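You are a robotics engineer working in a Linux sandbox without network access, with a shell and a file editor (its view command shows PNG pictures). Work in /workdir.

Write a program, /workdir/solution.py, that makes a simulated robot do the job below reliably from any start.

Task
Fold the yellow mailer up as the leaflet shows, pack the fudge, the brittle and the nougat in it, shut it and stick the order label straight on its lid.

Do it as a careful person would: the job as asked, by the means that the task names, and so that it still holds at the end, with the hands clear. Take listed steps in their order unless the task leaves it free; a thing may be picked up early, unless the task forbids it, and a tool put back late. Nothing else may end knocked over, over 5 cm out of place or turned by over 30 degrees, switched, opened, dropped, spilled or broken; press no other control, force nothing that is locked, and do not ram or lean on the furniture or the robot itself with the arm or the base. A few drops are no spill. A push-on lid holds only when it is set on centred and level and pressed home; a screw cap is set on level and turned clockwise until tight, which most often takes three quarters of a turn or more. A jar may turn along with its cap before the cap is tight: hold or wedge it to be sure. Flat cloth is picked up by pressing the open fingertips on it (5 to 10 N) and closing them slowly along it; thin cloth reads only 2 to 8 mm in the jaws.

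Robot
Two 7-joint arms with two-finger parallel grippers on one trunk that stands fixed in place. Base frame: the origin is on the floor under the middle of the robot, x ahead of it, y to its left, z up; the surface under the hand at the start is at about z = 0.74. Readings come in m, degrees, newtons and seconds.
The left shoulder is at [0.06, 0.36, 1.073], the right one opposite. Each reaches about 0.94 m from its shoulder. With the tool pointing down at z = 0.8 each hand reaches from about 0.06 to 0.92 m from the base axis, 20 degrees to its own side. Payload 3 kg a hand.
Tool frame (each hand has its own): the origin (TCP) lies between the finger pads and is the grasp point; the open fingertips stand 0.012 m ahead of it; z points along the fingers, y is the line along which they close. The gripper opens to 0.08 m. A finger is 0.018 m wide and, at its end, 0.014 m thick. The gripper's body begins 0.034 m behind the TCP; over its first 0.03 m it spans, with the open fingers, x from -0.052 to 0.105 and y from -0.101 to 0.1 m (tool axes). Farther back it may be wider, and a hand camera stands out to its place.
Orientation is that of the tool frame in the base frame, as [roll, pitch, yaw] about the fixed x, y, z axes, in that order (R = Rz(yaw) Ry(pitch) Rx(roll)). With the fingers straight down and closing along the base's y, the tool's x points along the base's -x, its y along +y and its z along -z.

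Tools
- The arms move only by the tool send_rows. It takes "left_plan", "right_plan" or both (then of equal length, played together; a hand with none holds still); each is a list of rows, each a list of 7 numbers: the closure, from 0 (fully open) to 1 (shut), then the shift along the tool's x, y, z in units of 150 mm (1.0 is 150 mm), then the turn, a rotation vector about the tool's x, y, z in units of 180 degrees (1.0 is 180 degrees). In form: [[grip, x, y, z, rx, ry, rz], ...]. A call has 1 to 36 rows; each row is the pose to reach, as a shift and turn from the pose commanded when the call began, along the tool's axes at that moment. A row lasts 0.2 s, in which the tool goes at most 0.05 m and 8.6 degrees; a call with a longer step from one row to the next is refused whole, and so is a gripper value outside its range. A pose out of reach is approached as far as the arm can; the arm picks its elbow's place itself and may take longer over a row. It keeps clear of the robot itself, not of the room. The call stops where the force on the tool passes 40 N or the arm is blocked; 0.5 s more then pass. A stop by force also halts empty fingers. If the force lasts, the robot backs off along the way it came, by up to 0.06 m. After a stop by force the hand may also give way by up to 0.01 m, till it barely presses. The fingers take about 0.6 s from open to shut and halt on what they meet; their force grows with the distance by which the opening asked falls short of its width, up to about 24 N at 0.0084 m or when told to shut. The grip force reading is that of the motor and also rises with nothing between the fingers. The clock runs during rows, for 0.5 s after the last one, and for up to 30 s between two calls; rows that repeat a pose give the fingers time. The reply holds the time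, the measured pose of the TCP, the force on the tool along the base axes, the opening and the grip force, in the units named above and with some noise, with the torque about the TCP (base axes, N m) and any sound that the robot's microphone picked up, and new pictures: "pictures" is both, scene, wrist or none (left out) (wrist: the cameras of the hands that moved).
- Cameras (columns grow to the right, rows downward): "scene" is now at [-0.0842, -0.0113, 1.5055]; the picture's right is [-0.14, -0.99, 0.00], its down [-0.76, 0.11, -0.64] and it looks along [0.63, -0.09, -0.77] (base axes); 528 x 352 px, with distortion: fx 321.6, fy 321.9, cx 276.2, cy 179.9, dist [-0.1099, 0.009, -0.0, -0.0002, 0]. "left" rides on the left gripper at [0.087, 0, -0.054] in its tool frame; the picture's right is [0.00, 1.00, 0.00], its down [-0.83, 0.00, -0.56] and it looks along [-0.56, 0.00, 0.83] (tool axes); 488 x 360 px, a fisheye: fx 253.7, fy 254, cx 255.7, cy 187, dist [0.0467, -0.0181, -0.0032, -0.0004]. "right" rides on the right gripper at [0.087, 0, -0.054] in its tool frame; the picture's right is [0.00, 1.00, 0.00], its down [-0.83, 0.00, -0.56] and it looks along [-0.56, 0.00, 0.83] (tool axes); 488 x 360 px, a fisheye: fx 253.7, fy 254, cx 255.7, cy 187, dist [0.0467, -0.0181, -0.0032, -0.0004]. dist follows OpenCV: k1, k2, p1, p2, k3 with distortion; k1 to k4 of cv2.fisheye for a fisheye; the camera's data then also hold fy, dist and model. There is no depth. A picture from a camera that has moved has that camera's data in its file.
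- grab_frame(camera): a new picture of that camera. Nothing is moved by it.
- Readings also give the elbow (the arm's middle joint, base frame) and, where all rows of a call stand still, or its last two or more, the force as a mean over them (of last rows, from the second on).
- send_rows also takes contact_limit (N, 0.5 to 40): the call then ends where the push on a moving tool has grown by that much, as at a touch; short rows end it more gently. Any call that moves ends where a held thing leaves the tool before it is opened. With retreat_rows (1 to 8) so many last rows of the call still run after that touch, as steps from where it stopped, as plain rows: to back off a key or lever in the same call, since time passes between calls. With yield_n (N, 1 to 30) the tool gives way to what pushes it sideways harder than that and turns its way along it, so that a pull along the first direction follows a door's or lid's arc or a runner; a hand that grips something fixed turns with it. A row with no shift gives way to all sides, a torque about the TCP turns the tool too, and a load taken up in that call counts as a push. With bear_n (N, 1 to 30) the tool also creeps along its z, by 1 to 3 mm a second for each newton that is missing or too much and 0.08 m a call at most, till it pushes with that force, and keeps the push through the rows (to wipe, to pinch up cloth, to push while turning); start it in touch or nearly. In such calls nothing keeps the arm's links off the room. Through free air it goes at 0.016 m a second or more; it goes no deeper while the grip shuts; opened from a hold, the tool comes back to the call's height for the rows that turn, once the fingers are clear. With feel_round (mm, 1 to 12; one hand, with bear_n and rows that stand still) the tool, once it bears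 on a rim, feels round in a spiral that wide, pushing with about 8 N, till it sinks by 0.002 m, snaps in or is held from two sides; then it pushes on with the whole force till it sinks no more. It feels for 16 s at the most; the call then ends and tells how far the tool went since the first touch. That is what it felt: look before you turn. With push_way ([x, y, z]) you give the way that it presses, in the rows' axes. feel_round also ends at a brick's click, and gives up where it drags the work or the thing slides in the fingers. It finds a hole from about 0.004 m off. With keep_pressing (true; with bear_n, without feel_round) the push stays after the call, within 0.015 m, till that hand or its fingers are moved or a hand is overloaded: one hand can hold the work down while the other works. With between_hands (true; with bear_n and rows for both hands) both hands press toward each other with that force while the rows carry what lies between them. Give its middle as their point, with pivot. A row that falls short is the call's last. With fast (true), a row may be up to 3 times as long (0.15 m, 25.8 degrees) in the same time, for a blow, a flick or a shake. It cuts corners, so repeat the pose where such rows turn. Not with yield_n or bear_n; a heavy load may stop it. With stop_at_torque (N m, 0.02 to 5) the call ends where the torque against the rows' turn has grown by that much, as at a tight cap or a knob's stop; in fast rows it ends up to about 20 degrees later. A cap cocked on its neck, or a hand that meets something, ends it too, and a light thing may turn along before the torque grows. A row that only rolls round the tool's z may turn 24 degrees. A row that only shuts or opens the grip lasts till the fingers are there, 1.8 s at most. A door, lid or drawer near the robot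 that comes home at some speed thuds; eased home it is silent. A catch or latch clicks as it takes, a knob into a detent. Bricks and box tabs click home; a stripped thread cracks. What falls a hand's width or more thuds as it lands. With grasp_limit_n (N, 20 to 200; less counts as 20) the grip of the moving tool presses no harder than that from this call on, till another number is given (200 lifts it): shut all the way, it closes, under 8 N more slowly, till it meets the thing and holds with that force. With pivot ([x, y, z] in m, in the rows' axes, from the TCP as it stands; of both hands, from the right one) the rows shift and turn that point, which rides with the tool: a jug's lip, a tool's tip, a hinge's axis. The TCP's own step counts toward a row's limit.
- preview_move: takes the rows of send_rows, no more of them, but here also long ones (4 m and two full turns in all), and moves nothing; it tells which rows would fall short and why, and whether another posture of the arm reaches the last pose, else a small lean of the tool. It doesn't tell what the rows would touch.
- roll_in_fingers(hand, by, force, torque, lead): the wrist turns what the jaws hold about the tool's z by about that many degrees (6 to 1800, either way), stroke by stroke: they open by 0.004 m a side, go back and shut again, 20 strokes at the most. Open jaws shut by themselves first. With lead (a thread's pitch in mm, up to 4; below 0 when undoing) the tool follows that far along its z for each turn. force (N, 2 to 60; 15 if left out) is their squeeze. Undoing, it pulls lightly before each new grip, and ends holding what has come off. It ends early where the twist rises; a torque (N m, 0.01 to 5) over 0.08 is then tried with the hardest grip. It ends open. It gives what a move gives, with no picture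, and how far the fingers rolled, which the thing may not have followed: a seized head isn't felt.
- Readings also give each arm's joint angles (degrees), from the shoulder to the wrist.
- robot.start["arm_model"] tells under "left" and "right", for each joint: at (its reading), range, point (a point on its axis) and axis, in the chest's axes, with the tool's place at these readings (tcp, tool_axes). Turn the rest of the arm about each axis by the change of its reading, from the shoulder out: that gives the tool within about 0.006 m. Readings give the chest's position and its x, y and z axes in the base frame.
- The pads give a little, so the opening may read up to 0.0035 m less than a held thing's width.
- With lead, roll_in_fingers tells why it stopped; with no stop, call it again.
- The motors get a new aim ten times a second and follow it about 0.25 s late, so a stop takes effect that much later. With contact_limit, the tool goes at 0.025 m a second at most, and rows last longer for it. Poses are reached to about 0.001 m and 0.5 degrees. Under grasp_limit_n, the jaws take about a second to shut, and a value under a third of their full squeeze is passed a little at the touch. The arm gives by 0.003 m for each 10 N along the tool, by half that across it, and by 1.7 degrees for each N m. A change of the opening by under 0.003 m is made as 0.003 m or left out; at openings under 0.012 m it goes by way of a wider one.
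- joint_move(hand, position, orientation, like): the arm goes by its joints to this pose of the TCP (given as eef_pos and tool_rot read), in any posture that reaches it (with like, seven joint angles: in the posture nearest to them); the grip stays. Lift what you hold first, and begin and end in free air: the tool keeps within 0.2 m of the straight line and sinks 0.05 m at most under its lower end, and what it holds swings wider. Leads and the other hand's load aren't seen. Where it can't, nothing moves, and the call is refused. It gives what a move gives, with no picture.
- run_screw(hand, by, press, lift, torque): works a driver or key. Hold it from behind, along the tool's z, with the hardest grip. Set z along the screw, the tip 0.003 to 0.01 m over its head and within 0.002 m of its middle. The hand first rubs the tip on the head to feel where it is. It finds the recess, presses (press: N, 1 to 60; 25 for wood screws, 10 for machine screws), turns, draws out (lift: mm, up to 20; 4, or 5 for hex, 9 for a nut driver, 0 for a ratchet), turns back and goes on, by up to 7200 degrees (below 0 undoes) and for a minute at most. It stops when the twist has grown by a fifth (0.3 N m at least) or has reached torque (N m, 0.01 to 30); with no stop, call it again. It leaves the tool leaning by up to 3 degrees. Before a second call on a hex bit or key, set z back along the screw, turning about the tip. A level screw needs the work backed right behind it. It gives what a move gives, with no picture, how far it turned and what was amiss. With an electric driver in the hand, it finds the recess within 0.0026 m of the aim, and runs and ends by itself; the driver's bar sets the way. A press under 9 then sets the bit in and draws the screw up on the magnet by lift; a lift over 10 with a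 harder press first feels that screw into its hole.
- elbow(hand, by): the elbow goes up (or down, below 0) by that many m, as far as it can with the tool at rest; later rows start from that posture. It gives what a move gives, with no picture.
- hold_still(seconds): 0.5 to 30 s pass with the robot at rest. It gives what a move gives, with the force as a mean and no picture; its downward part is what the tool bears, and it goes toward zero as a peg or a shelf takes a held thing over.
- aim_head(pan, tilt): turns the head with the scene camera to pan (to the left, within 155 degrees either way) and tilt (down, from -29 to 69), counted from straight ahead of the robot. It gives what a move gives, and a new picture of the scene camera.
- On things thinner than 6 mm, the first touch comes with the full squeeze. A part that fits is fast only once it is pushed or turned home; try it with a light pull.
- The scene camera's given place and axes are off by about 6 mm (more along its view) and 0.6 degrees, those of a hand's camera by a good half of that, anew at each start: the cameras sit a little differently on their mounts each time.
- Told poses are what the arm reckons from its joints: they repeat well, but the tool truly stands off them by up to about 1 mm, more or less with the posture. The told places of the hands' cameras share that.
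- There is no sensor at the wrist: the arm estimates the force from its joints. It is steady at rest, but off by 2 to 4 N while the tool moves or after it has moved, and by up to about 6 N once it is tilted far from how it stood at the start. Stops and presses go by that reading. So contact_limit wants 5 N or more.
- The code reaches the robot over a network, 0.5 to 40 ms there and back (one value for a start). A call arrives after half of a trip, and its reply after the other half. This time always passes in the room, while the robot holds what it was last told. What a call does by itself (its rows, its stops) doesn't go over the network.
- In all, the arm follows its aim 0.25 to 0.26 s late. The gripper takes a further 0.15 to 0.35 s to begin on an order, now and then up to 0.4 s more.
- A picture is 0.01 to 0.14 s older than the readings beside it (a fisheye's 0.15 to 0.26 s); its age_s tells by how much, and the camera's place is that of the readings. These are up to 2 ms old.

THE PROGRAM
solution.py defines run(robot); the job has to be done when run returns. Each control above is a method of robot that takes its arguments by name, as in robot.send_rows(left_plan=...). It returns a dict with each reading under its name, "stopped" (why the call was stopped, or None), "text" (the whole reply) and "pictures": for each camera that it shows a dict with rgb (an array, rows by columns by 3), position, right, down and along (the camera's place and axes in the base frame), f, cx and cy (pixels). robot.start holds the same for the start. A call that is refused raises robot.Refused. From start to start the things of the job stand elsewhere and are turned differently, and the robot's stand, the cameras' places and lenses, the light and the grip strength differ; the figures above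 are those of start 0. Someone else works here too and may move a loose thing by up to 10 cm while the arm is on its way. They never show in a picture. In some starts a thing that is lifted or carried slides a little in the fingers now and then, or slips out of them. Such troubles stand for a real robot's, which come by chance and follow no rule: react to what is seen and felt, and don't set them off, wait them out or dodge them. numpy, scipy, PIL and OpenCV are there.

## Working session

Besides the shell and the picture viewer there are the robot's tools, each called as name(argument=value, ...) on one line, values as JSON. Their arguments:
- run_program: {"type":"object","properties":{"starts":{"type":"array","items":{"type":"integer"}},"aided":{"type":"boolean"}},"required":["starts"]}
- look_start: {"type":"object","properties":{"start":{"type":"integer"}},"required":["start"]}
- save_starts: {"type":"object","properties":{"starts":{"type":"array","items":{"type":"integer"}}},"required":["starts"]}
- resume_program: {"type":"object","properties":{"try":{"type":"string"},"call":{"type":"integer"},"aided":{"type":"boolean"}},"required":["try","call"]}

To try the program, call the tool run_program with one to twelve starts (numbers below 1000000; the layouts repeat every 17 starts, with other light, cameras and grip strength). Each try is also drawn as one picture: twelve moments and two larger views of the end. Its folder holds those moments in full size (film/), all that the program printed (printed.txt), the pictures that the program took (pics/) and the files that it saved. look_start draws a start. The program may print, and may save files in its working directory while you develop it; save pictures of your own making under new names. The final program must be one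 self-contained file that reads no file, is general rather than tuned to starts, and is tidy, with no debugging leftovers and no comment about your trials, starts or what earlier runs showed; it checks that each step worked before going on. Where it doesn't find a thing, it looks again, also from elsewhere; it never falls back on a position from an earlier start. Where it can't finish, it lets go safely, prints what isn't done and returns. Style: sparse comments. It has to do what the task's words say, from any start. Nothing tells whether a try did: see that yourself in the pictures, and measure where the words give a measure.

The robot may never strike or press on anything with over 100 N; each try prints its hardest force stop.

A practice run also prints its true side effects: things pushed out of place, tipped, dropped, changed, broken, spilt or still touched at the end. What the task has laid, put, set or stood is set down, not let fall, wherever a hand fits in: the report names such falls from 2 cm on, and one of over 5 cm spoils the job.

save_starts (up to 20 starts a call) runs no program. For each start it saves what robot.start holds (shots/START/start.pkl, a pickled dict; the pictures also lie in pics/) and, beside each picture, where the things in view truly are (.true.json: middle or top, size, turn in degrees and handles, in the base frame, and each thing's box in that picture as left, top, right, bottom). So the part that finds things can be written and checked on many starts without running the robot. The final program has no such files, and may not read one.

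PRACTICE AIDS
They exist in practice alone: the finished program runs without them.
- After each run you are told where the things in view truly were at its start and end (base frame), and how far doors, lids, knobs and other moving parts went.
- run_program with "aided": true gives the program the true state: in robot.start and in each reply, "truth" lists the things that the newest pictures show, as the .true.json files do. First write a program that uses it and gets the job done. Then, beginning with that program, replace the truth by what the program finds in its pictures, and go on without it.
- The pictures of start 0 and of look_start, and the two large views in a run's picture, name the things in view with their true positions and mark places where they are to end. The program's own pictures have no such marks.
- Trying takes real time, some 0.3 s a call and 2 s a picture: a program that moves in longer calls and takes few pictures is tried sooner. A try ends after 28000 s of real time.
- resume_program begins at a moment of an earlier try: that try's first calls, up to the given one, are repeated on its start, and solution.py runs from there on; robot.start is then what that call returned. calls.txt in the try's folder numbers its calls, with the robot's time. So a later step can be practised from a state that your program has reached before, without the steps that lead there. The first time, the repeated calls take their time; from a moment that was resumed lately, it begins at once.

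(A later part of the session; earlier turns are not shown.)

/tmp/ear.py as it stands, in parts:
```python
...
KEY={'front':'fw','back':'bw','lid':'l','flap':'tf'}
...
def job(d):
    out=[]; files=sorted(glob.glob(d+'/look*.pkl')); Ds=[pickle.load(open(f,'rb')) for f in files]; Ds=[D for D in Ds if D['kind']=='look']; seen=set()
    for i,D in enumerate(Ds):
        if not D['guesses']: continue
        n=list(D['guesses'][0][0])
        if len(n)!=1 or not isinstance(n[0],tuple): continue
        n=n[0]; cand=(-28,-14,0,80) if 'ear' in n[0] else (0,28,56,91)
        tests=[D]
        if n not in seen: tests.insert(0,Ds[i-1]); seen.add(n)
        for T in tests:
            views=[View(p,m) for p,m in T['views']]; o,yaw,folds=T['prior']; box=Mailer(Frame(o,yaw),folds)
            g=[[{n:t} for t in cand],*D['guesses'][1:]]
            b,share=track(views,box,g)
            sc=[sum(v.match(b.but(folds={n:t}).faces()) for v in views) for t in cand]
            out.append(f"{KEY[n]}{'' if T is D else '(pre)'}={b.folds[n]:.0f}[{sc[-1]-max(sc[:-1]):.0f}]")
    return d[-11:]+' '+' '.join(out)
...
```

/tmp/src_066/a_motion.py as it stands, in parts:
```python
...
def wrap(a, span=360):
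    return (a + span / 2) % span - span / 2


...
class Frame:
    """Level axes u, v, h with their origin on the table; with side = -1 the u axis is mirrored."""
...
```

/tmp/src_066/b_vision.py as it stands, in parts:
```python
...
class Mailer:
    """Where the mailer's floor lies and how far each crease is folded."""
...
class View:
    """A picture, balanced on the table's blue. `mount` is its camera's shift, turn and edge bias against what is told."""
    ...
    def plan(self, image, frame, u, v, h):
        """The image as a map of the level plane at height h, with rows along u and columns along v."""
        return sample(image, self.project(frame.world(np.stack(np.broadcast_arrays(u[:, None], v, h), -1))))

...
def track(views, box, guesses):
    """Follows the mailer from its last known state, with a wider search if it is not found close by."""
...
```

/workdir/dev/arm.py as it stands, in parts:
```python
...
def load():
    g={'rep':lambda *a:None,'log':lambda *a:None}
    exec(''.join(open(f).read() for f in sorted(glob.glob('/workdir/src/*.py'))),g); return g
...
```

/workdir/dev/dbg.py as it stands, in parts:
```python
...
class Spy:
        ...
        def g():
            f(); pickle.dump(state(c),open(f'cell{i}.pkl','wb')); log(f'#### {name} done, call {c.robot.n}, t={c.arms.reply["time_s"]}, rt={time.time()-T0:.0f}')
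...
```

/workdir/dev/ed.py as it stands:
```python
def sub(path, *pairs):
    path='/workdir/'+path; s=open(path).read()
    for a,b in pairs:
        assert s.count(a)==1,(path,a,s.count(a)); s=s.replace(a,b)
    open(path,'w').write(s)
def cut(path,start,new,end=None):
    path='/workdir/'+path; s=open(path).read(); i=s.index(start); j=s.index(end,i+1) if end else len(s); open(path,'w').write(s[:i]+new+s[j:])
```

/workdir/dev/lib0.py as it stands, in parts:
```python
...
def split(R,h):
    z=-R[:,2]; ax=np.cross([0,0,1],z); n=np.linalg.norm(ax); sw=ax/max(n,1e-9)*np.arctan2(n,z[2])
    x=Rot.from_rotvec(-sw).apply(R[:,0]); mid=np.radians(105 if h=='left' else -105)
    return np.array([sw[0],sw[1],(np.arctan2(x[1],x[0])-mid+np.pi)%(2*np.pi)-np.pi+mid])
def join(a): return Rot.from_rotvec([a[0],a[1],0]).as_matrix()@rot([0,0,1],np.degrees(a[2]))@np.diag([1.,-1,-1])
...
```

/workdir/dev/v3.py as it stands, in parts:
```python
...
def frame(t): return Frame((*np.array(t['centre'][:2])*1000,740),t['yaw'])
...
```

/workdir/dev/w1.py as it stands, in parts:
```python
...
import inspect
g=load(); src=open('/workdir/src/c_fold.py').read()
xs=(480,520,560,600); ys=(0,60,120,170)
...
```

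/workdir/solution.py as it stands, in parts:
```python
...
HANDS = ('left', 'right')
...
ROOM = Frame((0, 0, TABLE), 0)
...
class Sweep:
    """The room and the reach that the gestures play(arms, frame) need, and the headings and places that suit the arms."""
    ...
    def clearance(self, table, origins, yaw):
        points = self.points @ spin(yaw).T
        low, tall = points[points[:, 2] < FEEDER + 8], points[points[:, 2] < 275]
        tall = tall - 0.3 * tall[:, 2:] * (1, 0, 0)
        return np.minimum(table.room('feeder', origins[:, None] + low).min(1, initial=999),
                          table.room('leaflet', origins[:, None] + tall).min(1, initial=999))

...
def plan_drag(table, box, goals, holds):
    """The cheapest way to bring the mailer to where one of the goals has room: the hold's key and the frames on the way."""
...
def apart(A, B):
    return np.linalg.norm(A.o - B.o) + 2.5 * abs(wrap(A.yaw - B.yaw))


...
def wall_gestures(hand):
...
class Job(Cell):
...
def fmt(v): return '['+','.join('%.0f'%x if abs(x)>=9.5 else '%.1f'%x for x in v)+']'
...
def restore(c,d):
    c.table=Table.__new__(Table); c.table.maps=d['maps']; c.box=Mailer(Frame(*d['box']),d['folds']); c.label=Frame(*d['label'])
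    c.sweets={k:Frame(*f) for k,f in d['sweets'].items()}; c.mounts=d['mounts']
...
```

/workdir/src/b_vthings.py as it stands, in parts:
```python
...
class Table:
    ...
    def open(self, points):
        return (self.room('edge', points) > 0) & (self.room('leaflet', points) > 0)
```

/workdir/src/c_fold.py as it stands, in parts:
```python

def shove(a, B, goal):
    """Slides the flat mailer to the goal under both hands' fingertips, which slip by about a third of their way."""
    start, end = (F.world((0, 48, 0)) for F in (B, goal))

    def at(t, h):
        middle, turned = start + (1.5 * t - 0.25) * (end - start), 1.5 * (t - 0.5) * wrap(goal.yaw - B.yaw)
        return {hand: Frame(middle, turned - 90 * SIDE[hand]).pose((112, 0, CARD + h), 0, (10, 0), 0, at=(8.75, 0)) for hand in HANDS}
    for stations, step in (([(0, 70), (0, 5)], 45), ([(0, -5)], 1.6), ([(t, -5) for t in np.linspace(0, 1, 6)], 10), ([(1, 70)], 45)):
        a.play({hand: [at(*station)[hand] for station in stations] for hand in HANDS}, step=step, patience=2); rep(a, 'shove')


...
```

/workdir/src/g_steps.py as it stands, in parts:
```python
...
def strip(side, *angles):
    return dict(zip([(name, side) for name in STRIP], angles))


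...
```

View /workdir/v/a.png

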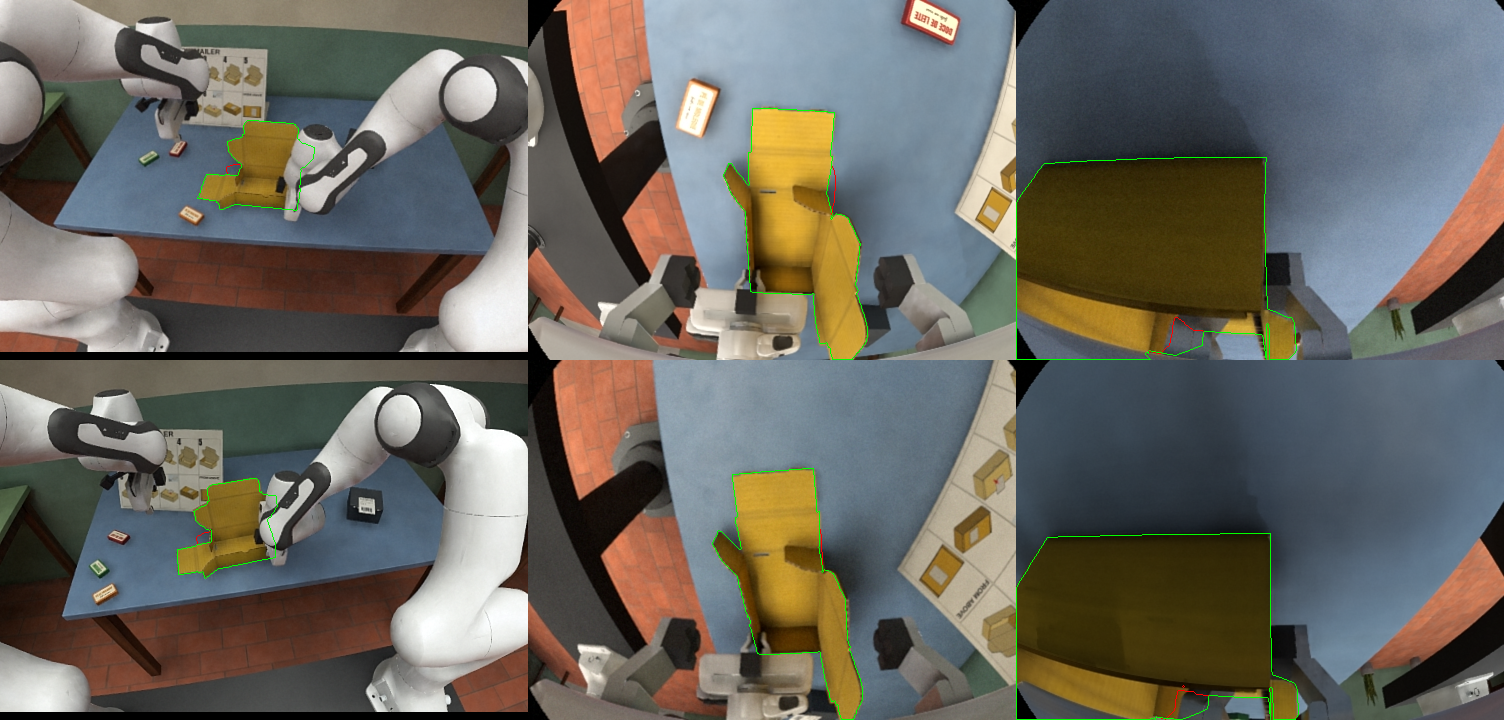

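```bash
cd /workdir; sed -i 's/cand=(-28,-14,0,80)/cand=(-28,-14,80)/; s/views=\[View(p,m) for p,m in T\[.views.\]\];/views=[View(p,m) for p,m in T["views"] if p["position"][2]>0.93];/' /tmp/ear.py; sed -i 's/out.append(f"{KEY\[n\]}/t=T["known"]["yellow mailer"]; e=np.linalg.norm(b.frame.o[:2]-1000*np.array(t["centre"][:2])); out.append(f"{len(views)}v e{e:.0f} s{100*share:.0f} "*(share<.85 or e>3.5)+f"{KEY[n]}/' /tmp/ear.py; time OMP_NUM_THREADS=1 python /tmp/ear.py | sed 's/(pre)/^/g'
```

```text
multiprocessing.pool.RemoteTraceback: 
"""
Traceback (most recent call last):
  File "/tmp/ear.py", line 20, in job
    t=T["known"]["yellow mailer"]; e=np.linalg.norm(b.frame.o[:2]-1000*np.array(t["centre"][:2])); out.append(f"{len(views)}v e{e:.0f} s{100*share:.0f} "*(share<.85 or e>3.5)+f"{KEY[n]}{'' if T is D else '(pre)'}={b.folds[n]:.0f}[{sc[-1]-max(sc[:-1]):.0f}]")
                                                                                                              ~~~~~~~~~~~~~~~~~~~~~~~~~~~~~~~~~~~~~~~~~~~^^~~~~~~~~~~~~~~~~~~~
TypeError: can't multiply sequence by non-int of type 'numpy.bool'
"""

The above exception was the direct cause of the following exception:

Traceback (most recent call last):
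  File "/tmp/ear.py", line 25, in <module>
    for r in Pool(2).imap(job,sorted(glob.glob('/workdir/runs/073_start*'))+[f'/workdir/runs/066_start{s}' for s in (1,8,13,15,16)]): print(r)
             ~~~~~~~~~~~~^^^^^^^^^^^^^^^^^^^^^^^^^^^^^^^^^^^^^^^^^^^^^^^^^^^^^^^^^^^^^^^^^^^^^^^^^^^^^^^^^^^^^^^^^^^^^^^^^^^^^^^^^^^
TypeError: can't multiply sequence by non-int of type 'numpy.bool'

real	0m0.970s
user	0m0.988s
sys	0m0.280s
```

```bash
cd /workdir; sed -i 's/\*(share<.85 or e>3.5)/*bool(share<.85 or e>3.5)/' /tmp/ear.py; time OMP_NUM_THREADS=1 python /tmp/ear.py | sed 's/(pre)/^/g'
```

```text
073_start17 rbe^=-22[-131] rbe=69[593] rfe^=-36[-454] rfe=78[339] lbe^=-16[-525] lbe=72[408] lfe^=-35[-500] lfe=80[417] llw^=-2[-300] llw=89[169] rlw^=-4[-290] rlw=91[198]
073_start19 rbe^=-24[-111] rbe=69[725] rfe^=-34[-477] rfe=80[320] lbe^=-20[-522] lbe=73[452] lfe^=-33[-582] lfe=84[519] llw^=-0[-348] llw=88[173] rlw^=-3[-255] rlw=90[194]
073_start20 rbe^=-26[-136] rbe=71[541] rfe^=-20[-447] rfe=84[516] lbe^=-19[-567] lbe=73[493] lfe^=-19[-340] lfe=83[399] llw^=-2[-212] llw=90[158] rlw^=-5[-217] rlw=88[144]
073_start21 rbe^=-23[-126] rbe=71[689] rfe^=-35[-537] rfe=81[408] lbe^=-18[-523] lbe=73[549] lbe=76[560] lbe=77[585] lbe=78[569]
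073_start22 rbe^=-23[-113] rbe=70[605] rfe^=-32[-600] rfe=83[458] lbe^=-17[-527] lbe=72[477] lbe=76[490] lbe=75[483] lbe=78[518]
073_start23 rbe^=-23[-112] rbe=70[618] rfe^=-35[-579] rfe=84[492] rfe=84[493] lbe^=-18[-520] lbe=73[497] lfe^=-34[-459] lfe=84[352] llw^=1[-200] llw=90[135] rlw^=-4[-245] rlw=90[150]
073_start24 rbe^=-26[-85] rbe=69[728] rfe^=-35[-470] rfe=81[341] lbe^=-21[-516] lbe=70[375] lbe=77[402] lbe=77[411] lbe=78[436]
073_start27 rbe^=-19[-126] rbe=70[674] rfe^=-29[-459] rfe=84[327] lbe^=-13[-484] lbe=74[435] lfe^=-28[-561] lfe=85[494] llw^=-3[-322] llw=91[199] rlw^=-2[-265] rlw=90[195]
073_start28 rbe^=-23[-128] rbe=70[669] rbe=73[667] rbe=73[652] rfe^=-35[-495] rfe=81[393] lbe^=-19[-506] lbe=72[354] lbe=76[374] lbe=77[391] lfe^=-35[-487] lfe=84[408] lfe=84[405] lfe=83[406] lfe=85[409]
073_start29 rbe^=-23[-100] rbe=69[631] rfe^=-35[-465] rfe=82[376] lbe^=-19[-527] lbe=73[390] lbe=76[405] lbe=77[419] lbe=77[408]
073_start31 rbe^=-25[-101] rbe=69[550] rfe^=-35[-566] rfe=85[505] lbe^=-19[-554] lbe=73[539] lbe=77[545] lbe=78[544] lbe=77[543]
073_start77 rbe^=-24[-107] rbe=68[673] rfe^=-29[-515] rfe=83[381] lbe^=-18[-469] lbe=74[475] lfe^=-29[-536] lfe=81[436] llw^=-2[-220] llw=91[168] rlw^=-4[-230] rlw=90[165]
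/066_start1 rbe^=-27[-116] rbe=69[652] rfe^=-33[-502] rfe=82[362] lbe^=-22[-574] lbe=74[417] lfe^=-33[-602] lfe=84[499] llw^=-2[-274] llw=91[178] rlw^=-4[-254] rlw=89[180]
/066_start8 rbe^=-26[-151] rbe=71[665] rfe^=-37[-519] rfe=84[459] lbe^=-21[-576] lbe=72[494] lfe^=-36[-496] lfe=85[433] 1v e7 s95 llw^=-9[-172] llw=89[154] rlw^=-5[-286] rlw=104[170]
066_start13 rbe^=-28[-70] rbe=70[689] rfe^=-32[-381] rfe=84[219] lbe^=-22[-611] lbe=74[503] lfe^=-34[-510] lfe=83[441] llw^=-2[-286] llw=90[157] rlw^=16[-240] rlw=89[152]
066_start15 rbe^=-24[-103] rbe=68[645] rfe^=-36[-462] rfe=84[390] lbe^=-18[-464] lbe=72[362] lfe^=-36[-528] lfe=84[475] 1v e5 s94 llw^=-7[-226] llw=87[125] 1v e4 s96 rlw^=-6[-223] rlw=90[144]
066_start16 rbe^=-24[-123] rbe=67[663] 2v e1 s83 rfe^=-34[-527] rfe=82[403] lbe^=-19[-478] lbe=73[461] lfe^=-34[-548] lfe=81[446] llw^=-5[-229] llw=87[151] rlw^=12[-252] rlw=90[171]
real	0m26.407s
user	0m48.881s
sys	0m0.772s
```

```bash
cd /workdir; cat > /tmp/lid.py <<'EOF'
exec(open('/tmp/ear.py').read().split('def job')[0])
def job(d):
    out=[]; files=sorted(glob.glob(d+'/look*.pkl'))
    for f in files:
        D=pickle.load(open(f,'rb'))
        if D['kind']=='packed':
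            t=D['known'].get('yellow mailer'); B=Frame((t['centre'][0]*1000,t['centre'][1]*1000,740),t['yaw']); v=View(*D['views'][0])
            u_,v_=np.arange(-90,91,2.),np.arange(-44,55,2.)
            a=v.plan(1-v.yellow,B,u_,v_,20); b=v.plan(np.float32((v.saturation<0.6)|(abs(wrap(v.hue-45))>17)),B,u_[4:-4],v_[1:-4],20)
            out.append(f'P{4*a.sum():.0f},{4*b.sum():.0f}')
        if D['kind']!='look' or not D['guesses']: continue
        views=[View(p,m) for p,m in D['views'] if p['position'][2]>0.93]
        names={n for g in D['guesses'] for n in g[0]}&{'lid','flap','back'}
        if len(views)==3 or not names: continue
        o,yaw,folds=D['prior']; b,share=track(views,Mailer(Frame(o,yaw),folds),D['guesses'])
        t=D["known"]["yellow mailer"]; e=np.linalg.norm(b.frame.o[:2]-1000*np.array(t["centre"][:2]))
        out.append(f'e{e:.0f} '*bool(e>3)+f's{100*share:.0f} '*bool(share<.9)+','.join(f"{KEY[n]}{b.folds[n]:.0f}/{D['fresh'].get(KEY[n],np.nan):.0f}" for n in names))
    return d[-11:]+' '+' '.join(out)
if __name__=='__main__':
    from multiprocessing import Pool
    cv2.setNumThreads(1)
    for r in Pool(2).imap(job,sorted(glob.glob('/workdir/runs/073_start*'))+[f'/workdir/runs/066_start{s}' for s in (1,8,13,15,16)]): print(r)
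EOF
time OMP_NUM_THREADS=1 python /tmp/lid.py
```

```text
073_start17 bw79/78 l-7/-4 bw89/89 l-4/-4 P4893,3107 P7837,5553 P6624,5206 P10378,8021 l-5/-5 l-5/-5 l-12/-12,tf59/nan
073_start19 bw79/78 l-8/-5 bw89/89 l-6/-5 P3364,2892 P6515,5212 P9401,7819 l-5/-5 l-5/-5 l-13/-12,tf59/nan
073_start20 bw79/78 l-8/-5 bw89/89 l-5/-5 P3574,3065 P6751,5269 P9651,7795 l-5/-6 l-6/-6 l-12/-12,tf61/nan
073_start21 bw78/78 l-7/-5 bw88/89 bw88/89 bw88/89 bw87/89
073_start22 bw78/78 l-6/-4 bw89/89 bw88/89 bw88/89 bw88/89
073_start23 bw80/79 l-8/-5 bw89/89 l-5/-5 P3549,2934 P6877,5263 P9202,7775 l-4/-5 l-5/-5 l-11/-12,tf64/nan
073_start24 bw79/78 l-9/-5 bw90/89 bw89/89 bw88/89 bw88/89
073_start27 bw80/80 l-6/-3 bw89/89 l-3/-3 P3652,2892 P6522,5147 P9387,7727 l-2/-3 e3 l-4/-3 l-13/-12,tf61/nan
073_start28 bw77/78 bw77/76 bw77/76 l-9/-5 bw90/89 bw90/89 bw89/89
073_start29 bw78/79 l-8/-5 bw89/89 bw89/89 bw88/89 bw88/89
073_start31 bw80/80 l-7/-4 bw88/89 bw88/89 bw88/88 bw88/88
073_start77 bw80/79 l-6/-4 bw88/89 l-4/-4 P3512,2916 P6583,5118 P9185,7541 l-3/-4 l-4/-4 l-11/-12,tf64/nan
/066_start1 bw78/78 l-7/-5 bw89/89 l-4/-4 P3797,3068 P6935,5490 P9407,7981 l-4/-5 l-6/-5 l-14/-13,tf63/nan
/066_start8 bw78/78 l-7/-5 bw89/89 l-4/-5 P3707,3063 P6833,5395 P9430,7928 l-4/-6 l-4/-6 l-11/-12,tf61/nan
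066_start13 bw81/80 l-6/-4 bw88/89 l-2/-4 P3741,3301 P7039,5555 P9752,8163 l-3/-4 l-4/-4 l-11/-12,tf60/nan
066_start15 bw81/80 l-9/-4 bw90/89 l-4/-4 P3805,3428 P7122,5687 P9836,8347 l-4/-4 l-4/-4 l-11/-12,tf58/nan
066_start16 bw79/79 l-6/-3 bw90/89 l-1/-3 P3696,2989 P6684,5264 P9557,7861 l-2/-3 l-2/-3 l-10/-12,tf59/nan
real	0m28.229s
user	0m51.340s
sys	0m0.939s
```

```bash
cd /workdir; for s in 17 19 20 21 22 23 24 77 27 28 29 31; do echo "--$s $(RUN=073 W=200 ./lg $s | awk '/== first_side/{exit} 1' | grep -E '^(==|BLOCK|STOP|corrected|####|plan|survey|look)' | python -c "
import sys,re
for l in sys.stdin:
    t=l.split()
    if t[0]=='==': print(t[1].split('(')[0],end=' ')
    elif t[0]=='STOP': print('STOP'+('f' if 'force' in l else 'h' if 'held' in l else 'r' if 'blocked' not in l else 'b'),end=' ')
    elif t[0]=='####': print('#'+re.search(r't=(\d+)',l)[1],end=' ')
    elif t[0].startswith('look'):
        s=float(re.search(r'share=([\d.]+)',l)[1]); m=re.search(r'\[(.*?)\]',l); e=max(abs(float(x)) for x in m[1].split(','))
        if s<.85 or e>4: print(f'(s{s} e{e})',end=' ')
    elif t[0]=='plan': print('P'+t[-3],end=' ')
    elif t[0]=='survey': print(t[2],end=' ')
    else: print(l.strip()[:50],end=' ')
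")"; done
```

```text
--17 1.0 #15 P0.0 STOPf shove shove crack_front #181 crack_back P0.0 fold_back #301 P0.0 pinch_front pinch_front back_ear front_ear 
--19 1.0 #13 P0.0 shove shove STOPf STOPf shove crack_front #204 crack_back fold_back #311 P0.0 pinch_front pinch_front back_ear front_ear 
--20 1.0 #12 P0.0 shove STOPf STOPf shove crack_front #112 crack_back fold_back #241 P4.0 pinch_front pinch_front back_ear front_ear 
--21 1.0 #15 P0.0 shove STOPf shove shove crack_front #138 crack_back STOPf fold_back #246 P0.5 pinch_front pinch_front back_ear front_ear 
--22 1.0 #13 P0.3 STOPh BLOCKED missed the grip P0.3 STOPf corrected left [-1.9,-0.7,-0.8] shove STOPf STOPf BLOCKED stopped in row 7 (right hand): the force o STOPf P0.3 shove STOPf STOPf STOPf STOPf BLOCKED stopped in row 4 (right hand): the force o P0.0 shove shove STOPf shove shove crack_front #324 crack_back fold_back #432 P0.6 pinch_front pinch_front back_ear front_ear 
--23 1.0 #13 P0.0 shove shove crack_front #155 crack_back fold_back #266 P0.0 pinch_front pinch_front back_ear front_ear front_ear 
--24 0.98 #14 P0.0 shove P0.0 shove crack_front #188 crack_back fold_back #298 P0.0 pinch_front pinch_front back_ear front_ear 
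--77 0.99 #12 P0.0 shove crack_front #93 crack_back fold_back #201 P0.7 STOPf BLOCKED stopped in row 4 (left hand): the force on P0.7 pinch_front pinch_front back_ear front_ear 
--27 1.0 #15 P0.0 shove shove shove shove crack_front #195 crack_back STOPf STOPf fold_back #304 P0.0 pinch_front pinch_front back_ear front_ear 
--28 0.99 #13 P0.0 STOPh BLOCKED missed the grip P0.0 shove STOPf shove crack_front #195 crack_back STOPf STOPf STOPf fold_back #309 P0.0 pinch_front pinch_front back_ear back_ear back_ear front_ear 
--29 1.0 #14 P0.0 shove crack_front #144 crack_back STOPf fold_back #257 P0.0 pinch_front pinch_front back_ear front_ear 
--31 0.99 #12 P0.0 shove STOPf STOPf shove STOPf STOPf crack_front #165 crack_back fold_back #274 P0.6 pinch_front pinch_front back_ear front_ear 
```

```bash
cd /workdir; RUN=073 P=1 W=200 ./lg 22 | awk '/== crack_front/{exit} 1' | sed -E 's/ [lr]\[[-0-9,]*\]//g; s/stopped in //; s/the force on the tool passed its limit at/F/' | grep -vE '^(gripped|down|sweet)' | cut -c1-170 | head -70
```

```text
/workdir/runs/073_start22
survey 13.6 1.0 [0.9,-0.3,-0.4] [-1.2,-2.8,2.0]
#### find the things done, call 17, t=13.6,
plan None 11 [580,119,-163] right 0.3 now 10113.2
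STOP row 2 (left hand): the held thing left the tool off 1 39.0  <553,-51 y-121 t0>  L[-235,-243,43] F[1.1,-0.4,-1.3] g35.1/0 R[148,97,220] F[0.3,0.3,-1.5] g79.9/0 
BLOCKED missed the grip
look#3 call 45 t=60.9 share=1.00 [0.9,-0.3,-0.5] fw=-1 rfe=0 lfe=-1/-0
plan None 11 [580,119,-163] right 0.3 now 10113.0
STOP row 5 (left hand): the force on the tool changed by as much as was asked; the commanded pose now lies on the row's line, as far along as the tool got off 2 123.4  <5
corrected left [-1.9,-0.7,-0.8]
look#7 call 100 t=132.4 share=0.98 [1.3,-0.1,-0.6]
== shove(<<run_path>.Frame object at 0x7fe3b3a30130>,) 132.4  <553,-51 y-121 t0>  L[-65,-16,86] F[-0.1,-0.8,-0.5] g0.0/31 R[97,120,86] F[-0.4,-1.2,-0.6] g0.0/31 r[-7,28,2
STOP row 3 (right hand): F 40 N off 19 134.1  <553,-51 y-121 t0>  L[-65,-14,40] F[-1.0,1.4,-1.7] g0.0/31 R[98,121,41] F[-0.7,-1.9,-1.6] g0.6/0 l[9,40
shove 134.8  <553,-51 y-121 t0>  L[-63,-17,24] F[-0.5,-0.7,0.5] g0.0/30 R[98,123,38] F[6.3,-4.3,26] g0.0/0
STOP row 7 (right hand): F 42 N off 26 136.9  <554,-52 y-121 t0>  L[-64,-17,17] F[0.2,3.0,3.0] g0.0/30 R[102,127,35] F[3.9,-0.2,-1.9] g0.0/0 l[10,43,
BLOCKED row 7 (right hand): F 42 N
STOP row 1 (right hand): F 40 N off 8 137.6  <555,-52 y-121 t0>  L[-63,-18,17] F[-0.1,-0.6,-1.1] g0.0/31 R[98,123,33] F[0.1,-0.3,-1.5] g0.0/0 l[10,43
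look#8 call 116 t=152.8 share=1.00 [0.6,-0.5,-0.6] fw=-0 rfe=0 lfe=-1/0
plan None 11 [582,119,-164] right 0.3 now 10112.5
look#9 call 124 t=164.8 share=0.98 [1.0,-0.3,-0.7]
== shove(<<run_path>.Frame object at 0x7fe3b3a331c0>,) 164.8  <555,-52 y-121 t0>  L[-65,-16,86] F[0.1,-0.1,0.5] g0.0/31 R[97,119,86] F[0.1,-1.3,-1.8] g0.0/28 r[-4,28,19,1
STOP row 3 (right hand): F 40 N off 21 166.5  <555,-52 y-121 t0>  L[-66,-17,38] F[-1.3,0.3,-1.6] g0.0/31 R[96,120,43] F[-0.1,0.9,-1.8] g0.6/0 l[12,40
shove 167.2  <555,-52 y-121 t0>  L[-64,-15,23] F[-0.7,-0.6,-0.9] g0.0/31 R[97,122,36] F[5.0,-3.6,27] g0.0/0
STOP row 7 (right hand): F 41 N off 21 169.3  <556,-53 y-121 t0>  L[-65,-15,17] F[-1.0,0.7,1.0] g0.0/31 R[98,125,32] F[0.6,-0.4,-2.1] g0.0/0 l[14,43,
STOP row 1 (right hand): F 40 N off 2 169.8  <555,-53 y-121 t0>  L[-65,-15,17] F[-0.3,0.2,0.6] g0.0/31 R[98,126,32] F[0.5,-0.2,-2.6] g0.0/0 l[14,43,1
shove 173.2  <555,-53 y-121 t0>  L[-66,-15,17] F[0.7,2.6,7.8] g0.0/31 R[96,125,33] F[10,-7.8,35] g0.0/0
STOP row 4 (right hand): F 43 N off 31 174.3  <559,-47 y-122 t0>  L[-60,-16,17] F[0.1,0.6,1.1] g0.0/31 R[101,129,32] F[0.2,0.2,-1.3] g0.0/0 l[13,43,1
BLOCKED row 4 (right hand): F 43 N
look#10 call 142 t=190.4 share=1.00 [0.4,0.2,-0.3] fw=-1 rfe=-0 lfe=-0/0
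plan None 20 [593,-31,-8.3] left 0.0 now 10108.5
look#11 call 150 t=201.1 share=0.98 [0.0,0.4,-0.4]
== shove(<<run_path>.Frame object at 0x7fe3b3a316a0>,) 201.1  <559,-47 y-122 t0>  L[-99,38,86] F[0.5,-0.4,0.9] g0.0/31 R[109,72,86] F[0.0,0.0,-1.2] g0.0/31 r[-8,23,25,135
shove 202.8  <559,-47 y-122 t0>  L[-100,38,21] F[-0.9,0.1,-0.5] g0.0/32 R[109,73,21] F[1.1,-0.6,-1.6] g0.0/31
shove 204.7  <559,-47 y-122 t0>  L[-100,38,16] F[-0.1,-3.7,10] g0.0/31 R[109,72,16] F[4.0,-1.5,10] g0.0/31
shove 208.4  <529,-43 y-81 t0>  L[-101,30,17] F[1.2,5.0,6.8] g0.0/31 R[105,77,16] F[2.4,-4.8,10] g0.0/31
shove 209.5  <528,-43 y-81 t0>  L[-101,28,86] F[0.4,-0.7,-0.3] g0.0/31 R[103,77,86] F[-0.0,-0.8,-1.1] g0.0/31
look#12 call 160 t=213.2 share=1.00 [-0.3,0.1,-0.4]
look#13 call 168 t=219.6 share=0.95 [-0.3,-0.4,-0.5]
== shove(<<run_path>.Frame object at 0x7fe3b3a317f0>,) 219.6  <528,-43 y-81 t0>  L[-86,94,86] F[0.4,-0.1,0.3] g0.0/29 R[101,-5.1,86] F[-0.0,-0.2,0.0] g0.0/31 r[-12,24,32,
shove 221.1  <528,-43 y-81 t0>  L[-86,93,22] F[-0.5,0.7,1.0] g0.0/29 R[102,-5.4,21] F[-0.6,-0.7,-0.8] g0.0/31
shove 223.0  <528,-43 y-81 t0>  L[-86,94,16] F[-3.0,-3.6,12] g0.0/29 R[101,-5.5,16] F[1.4,-3.9,11] g0.0/31
STOP row 8 (right hand): F 40 N off 12 225.1  <538,-31 y-61 t0>  L[-84,94,17] F[-1.4,-0.8,-0.1] g0.0/29 R[102,-3.8,17] F[-0.8,0.2,-0.9] g0.0/2 l[16,3
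shove 227.1  <549,-22 y-46 t0>  L[-86,92,17] F[3.7,3.1,12] g0.0/28 R[104,1.5,16] F[-0.3,-5.7,10] g0.0/0
shove 228.7  <549,-22 y-46 t0>  L[-88,92,86] F[-0.2,0.5,-0.7] g0.0/29 R[103,1.9,86] F[-1.1,0.3,-1.7] g0.0/0
look#14 call 179 t=233.1 share=1.00 [-0.9,-0.5,-0.2]
look#15 call 187 t=241.2 share=0.98 [-1.0,-0.7,-0.3]
== shove(<<run_path>.Frame object at 0x7fe3b3a31390>,) 241.2  <549,-22 y-46 t0>  L[-50,138,86] F[0.2,-0.1,0.6] g0.0/31 R[45,-51,86] F[-1.5,-0.9,-2.0] g0.0/30 r[12,24,16,1
shove 242.7  <549,-22 y-46 t0>  L[-50,138,22] F[-0.0,0.6,0.7] g0.0/31 R[45,-50,21] F[-0.2,0.1,-1.3] g0.0/30
shove 244.6  <549,-22 y-46 t0>  L[-50,138,16] F[-5.3,-2.0,12] g0.0/31 R[45,-51,16] F[0.7,-1.3,9.0] g0.0/30
shove 247.3  <579,-28 y-19 t0>  L[-55,136,17] F[3.5,3.5,7.6] g0.0/31 R[74,-32,16] F[-7.4,-4.8,13] g0.0/30
shove 248.4  <579,-28 y-19 t0>  L[-58,135,87] F[-0.5,0.8,-0.2] g0.0/31 R[74,-31,86] F[-1.6,0.9,-1.5] g0.0/30
look#16 call 197 t=252.2 share=1.00 [-0.5,-0.5,-0.4]
look#17 call 204 t=257.9 share=0.99 [-0.7,-0.4,-0.5]
== shove(<<run_path>.Frame object at 0x7fe3b3a32ac0>,) 257.9  <579,-28 y-19 t0>  L[-21,151,86] F[0.4,-0.8,0.4] g0.0/30 R[18,-57,86] F[-1.6,-0.9,-1.7] g0.0/32 r[2,30,24,12
shove 259.5  <579,-28 y-19 t0>  L[-21,151,22] F[-0.5,1.5,0.4] g0.0/30 R[18,-56,22] F[-1.0,-0.0,-0.9] g0.0/31
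shove 261.4  <579,-28 y-19 t0>  L[-21,151,16] F[-4.3,0.5,12] g0.0/30 R[18,-56,16] F[-2.5,-2.6,10] g0.0/31
shove 263.1  <590,-31 y-9 t0>  L[-26,151,17] F[3.8,3.4,8.2] g0.0/31 R[34,-52,16] F[-7.5,-2.2,12] g0.0/31
shove 264.2  <590,-31 y-9 t0>  L[-29,150,87] F[0.6,0.7,0.2] g0.0/30 R[34,-51,86] F[-0.2,1.2,-1.7] g0.0/31
look#18 call 214 t=268.6 share=1.00 [-0.4,-0.2,-0.1]
look#19 call 224 t=278.7 share=0.98 [-0.8,-0.7,-0.2]
```

```bash
cd /workdir; RUN=073 P=1 W=260 ./lg 77 | grep -B6 -A4 BLOCKED | cut -c1-260; for s in 27 28 29 21; do RUN=073 P=1 W=260 ./lg $s | awk '/== crack_back/{f=1} /== fold_back/{f=0} f' | grep -B1 STOP | sed -E 's/ [lr]\[[-0-9,]*\]//g; s/stopped in //; s/the force on the tool passed its limit at/F/' | cut -c1-190; done
```

```text
look#9 call 128 t=201.0 share=0.96 [0.5,-0.1,-0.3] bw=93/92 l=3/7 rbe=-23/-22 lbe=-21
#### fold the back wall done, call 128, t=201.0,
look#10 call 133 t=203.3 share=0.96 [0.5,-0.2,-0.2]
plan ('left', -1) 14 [566,72,-88] None 0.7 now 10326.2
sweet#11 brittle [2.4,0.7,1.0]
STOP stopped in row 4 (left hand): the force on the tool changed by as much as was asked; the commanded pose now lies on the row's line, as far along as the tool got off 10 220.9 lfe=-27 l=7 rbe=-22 <627,-3 y-166 t0>  L[-106,-300,29] F[-0.4,-0.8,2.1] g65.5/0 l
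BLOCKED stopped in row 4 (left hand): the force on the tool changed by as much as was asked; the commanded pose now lies on the row's line, as far along as the tool got
look#12 call 156 t=232.0 share=0.97 [0.5,-0.2,-0.3]
plan ('left', -1) 14 [567,72,-88] None 0.7 now 10326.3
sweet#13 brittle [2.1,1.3,-1.0]
gripped 251.0 l=7 lfe=-27 rbe=-22 rfe=-27 <627,-3 y-166 t0>  L[-54,-308,20] F[-0.5,-1.7,0.9] g37.7/8
pre 212.0 rfe=-27 lfe=-27 <630,-80 y-8 t0>  L[0.2,298,13] F[0.8,6.6,4.4] g0.0/26 R[0.6,-26,15] F[-3.1,-2.6,14] g70.2/1
STOP row 28 (right hand): F 40 N off 3 218.2 rfe=-27 lfe=-27 l=4 <629,-80 y-8 t0>  L[0.4,253,141] F[1.3,0.1,1.4] g0.0/26 R[1.4,-26,16] F[0.3,1.2,-0.2] g69.9/0
--
in 226.8 l=4 rfe=-27 lfe=-27 <631,-78 y-8 t0>  L[-1.9,294,16] F[-1.7,8.0,2.2] g40.2/0 R[0.9,-27,15] F[-3.4,-4.9,14] g69.9/0
STOP row 8 (right hand): F 40 N off 12 228.9 bw=5 l=12 rfe=-27 lfe=-27 <631,-84 y-8 t1>  L[-1.9,282,53] F[-0.7,1.7,-0.3] g40.2/0 R[1.2,-21,16] F[0.3,1.3,1.2] g69.9/0 r[25,42,0,106,-5
pre 211.8 rfe=-32 lfe=-32 <579,-17 y11 t0>  L[-0.2,299,12] F[1.3,5.9,0.0] g0.0/19 R[0.9,-25,16] F[-5.9,-2.7,15] g69.8/0
STOP row 27 (right hand): F 40 N off 11 217.6 tf=5 bw=18 l=13 rfe=-32 lfe=-32 <580,-19 y11 t2>  L[-0.5,265,131] F[0.6,3.0,1.6] g0.0/19 R[1.1,-23,17] F[-0.3,-0.9,3.3] g69.8/0 r[32,41,-
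--
in 226.5 bw=3 rfe=-32 lfe=-32 <580,-17 y11 t0>  L[-1.6,295,16] F[0.4,4.6,1.2] g39.8/0 R[1.1,-24,16] F[-2.3,-6.0,18] g70.2/0
STOP row 4 (right hand): F 40 N off 15 227.8 bw=4 lfe=-32 rfe=-32 <582,-23 y11 t0>  L[-2.1,301,23] F[1.0,3.9,0.2] g39.8/0 R[0.0,-16,16] F[0.8,1.0,-0.9] g69.8/0 r[32,41,-1,109,-6,31,-
STOP row 6 (right hand): F 40 N off 14 229.5 bw=10 l=5 lfe=-32 rfe=-32 <584,-28 y11 t0>  L[-1.7,289,59] F[-0.5,0.6,0.6] g39.8/0 R[0.1,-15,16] F[0.4,-0.7,0.6] g69.8/0 r[32,41,-1,109,-
in 176.2 bw=4 l=3 rfe=-32 lfe=-32 <595,-44 y6 t0>  L[-1.6,293,16] F[0.8,1.6,-1.0] g40.1/0 R[0.5,-25,15] F[-4.1,-5.9,15] g70.0/0
STOP row 4 (right hand): F 40 N off 16 177.4 bw=5 l=5 rfe=-32 lfe=-32 <595,-46 y6 t0>  L[-1.7,293,20] F[0.4,0.6,-0.3] g40.1/0 R[0.8,-21,15] F[-1.6,0.1,2.9] g70.0/0 r[30,41,-1,110,-6,3
in 168.3 bw=5 rfe=-32 lfe=-32 <581,77 y163 t0>  L[0.5,-24,15] F[4.9,-4.6,16] g69.9/0 R[2.3,295,16] F[-1.2,1.1,0.2] g40.0/0
STOP row 3 (left hand): F 40 N off 13 169.3 bw=5 lfe=-32 rfe=-32 <582,79 y163 t0>  L[-0.4,-21,16] F[2.1,0.5,1.3] g69.8/0 R[2.0,296,16] F[-1.8,-0.3,0.4] g40.0/0 r[-15,31,28,146,-3,-2,-
```

```bash
cd /workdir; for s in 17 19 20 21 23 24 77 27 28 29 31; do echo "--$s"; RUN=073 P=1 W=300 ./lg $s | awk '/== crack_front/{exit} 1' | grep -E '^STOP' | sed -E 's/ [lr]\[[-0-9,]*\]//g; s/stopped in //; s/the force on the tool passed its limit at/F/; s/ F\[[^]]*\]//g; s/ g[0-9.\/]+//g' | cut -c1-150; done; RUN=073 P=1 W=300 ./lg 77 | grep -E '^(sweet|STOP|gripped|down)' | head -4 | cut -c1-300
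```

```text
--17
STOP row 5 (left hand): the force on the tool changed by as much as was asked; the commanded pose now lies on the row's line, as far along as the tool
--19
STOP row 5 (right hand): F 40 N off 14 124.6  <518,-131 y-41 t0>  L[-50,130,17] R[64,-46,17]
STOP row 4 (right hand): F 40 N off 15 125.9  <519,-124 y-37 t0>  L[-49,131,16] R[69,-42,16]
--20
STOP row 9 (left hand): F 40 N off 19 34.9  <614,36 y-147 t0>  L[-69,-33,16] R[57,135,16]
STOP row 4 (left hand): F 40 N off 12 36.3  <617,44 y-157 t0>  L[-79,-22,16] R[58,138,17]
--21
STOP row 12 (left hand): F 40 N off 18 39.9  <572,124 y-131 t0>  L[-84,-14,17] R[85,115,17]
--23
--24
--77
--27
--28
STOP row 5 (left hand): the held thing left the tool off 21 58.2  <596,-115 y56 t0>  L[417,151,42] R[-126,-30,220]
STOP row 13 (right hand): F 40 N off 15 114.6  <606,-74 y34 t0>  L[55,128,16] R[-81,-33,17]
--29
--31
STOP row 5 (right hand): F 40 N off 25 78.7  <536,1 y-68 t0>  L[-82,114,17] R[84,-17,17]
STOP row 9 (right hand): F 40 N off 9 81.2  <551,-21 y-42 t0>  L[-87,107,17] R[97,5.0,17]
STOP row 7 (right hand): F 40 N off 15 100.7  <556,-23 y-32 t0>  L[-31,148,17] R[41,-50,16]
STOP row 5 (right hand): F 40 N off 14 102.1  <555,-25 y-26 t0>  L[-30,149,17] R[56,-43,16]
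sweet#11 brittle [2.4,0.7,1.0]
STOP stopped in row 4 (left hand): the force on the tool changed by as much as was asked; the commanded pose now lies on the row's line, as far along as the tool got off 10 220.9 lfe=-27 l=7 rbe=-22 <627,-3 y-166 t0>  L[-106,-300,29] F[-0.4,-0.8,2.1] g65.5/0 l[3,37,1,114,-1,28,-64] r[-4,4,18,124,-1,
sweet#13 brittle [2.1,1.3,-1.0]
gripped 251.0 l=7 lfe=-27 rbe=-22 rfe=-27 <627,-3 y-166 t0>  L[-54,-308,20] F[-0.5,-1.7,0.9] g37.7/8
```

```bash
cd /workdir; cat > /tmp/e.py <<'EOF'
exec(open('/workdir/dev/ed.py').read())
sub('src/c_fold.py',
("def shove(a, B, goal):","def shove(a, B, goal, skew):"),
("1.5 * (t - 0.5) * wrap(goal.yaw - B.yaw)","skew + 1.5 * (t - 0.5) * wrap(goal.yaw - B.yaw)"))
EOF
python /tmp/e.py; ./mk; cat > /tmp/sk.py <<'EOF'
import glob,os,sys
os.chdir('/tmp/fake'); exec(open('/workdir/solution.py').read())
for d in sorted(glob.glob('/workdir/runs/073_start*'))+[f'/workdir/runs/066_start{s}' for s in (1,8,13,15,16)]:
    c=Job.__new__(Job); restore(c,pickle.load(open(d+'/cell0.pkl','rb')))
    goals={h:wall_gestures(h) for h in HANDS}
    hold,frames=plan_drag(c.table,c.box,goals.values(),{None: Sweep(lambda a, B: None, c.box.folds)}); s=''
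    while len(frames)>1:
        last = max([0] + [i for i, F in enumerate(frames) if apart(F, frames[0]) < 125 and abs(wrap(F.yaw - frames[0].yaw)) < 31])
        cl=[Sweep(lambda a,_:shove(a,frames[0],frames[last],k)).clearance(c.table,ROOM.o[None],0)[0] for k in (-24,-12,0,12,24)]
        s+=f' d{wrap(frames[last].yaw-frames[0].yaw):.0f}'+(fmt(cl) if cl[2]<40 else ''); frames=frames[last:]
        if last==0: break
    print(d[-11:],int(d.split('start')[1])%17,s)
EOF
python /tmp/sk.py
```

```text
073_start17 0  d-30 d-24
073_start19 2  d30[65,39,22,10,-7.1] d30 d12
073_start20 3  d-30 d-6
073_start21 4  d-30 d-30 d-24
073_start22 5  d-12[11,-11,-25,-10,30] d-20[49,29,30,59,68] d-10
073_start23 6  d24 d24 d12
073_start24 7  d-12[11,15,35,60,85]
073_start27 10  d24[34,14,7.1,-16,-32] d30 d30 d24
073_start28 11  d-24[42,25,10,-7.1,5.0] d-18
073_start29 12  d-18[45,25,5.0,7.1,34]
073_start31 14  d30 d30 d6
073_start77 9  d6
/066_start1 1  d-30 d-24 d-12
/066_start8 8  d-12
066_start13 13  d12[-15,25,28,40,65] d30 d24 d6
066_start15 15  d-6
066_start16 16  d18 d6
```

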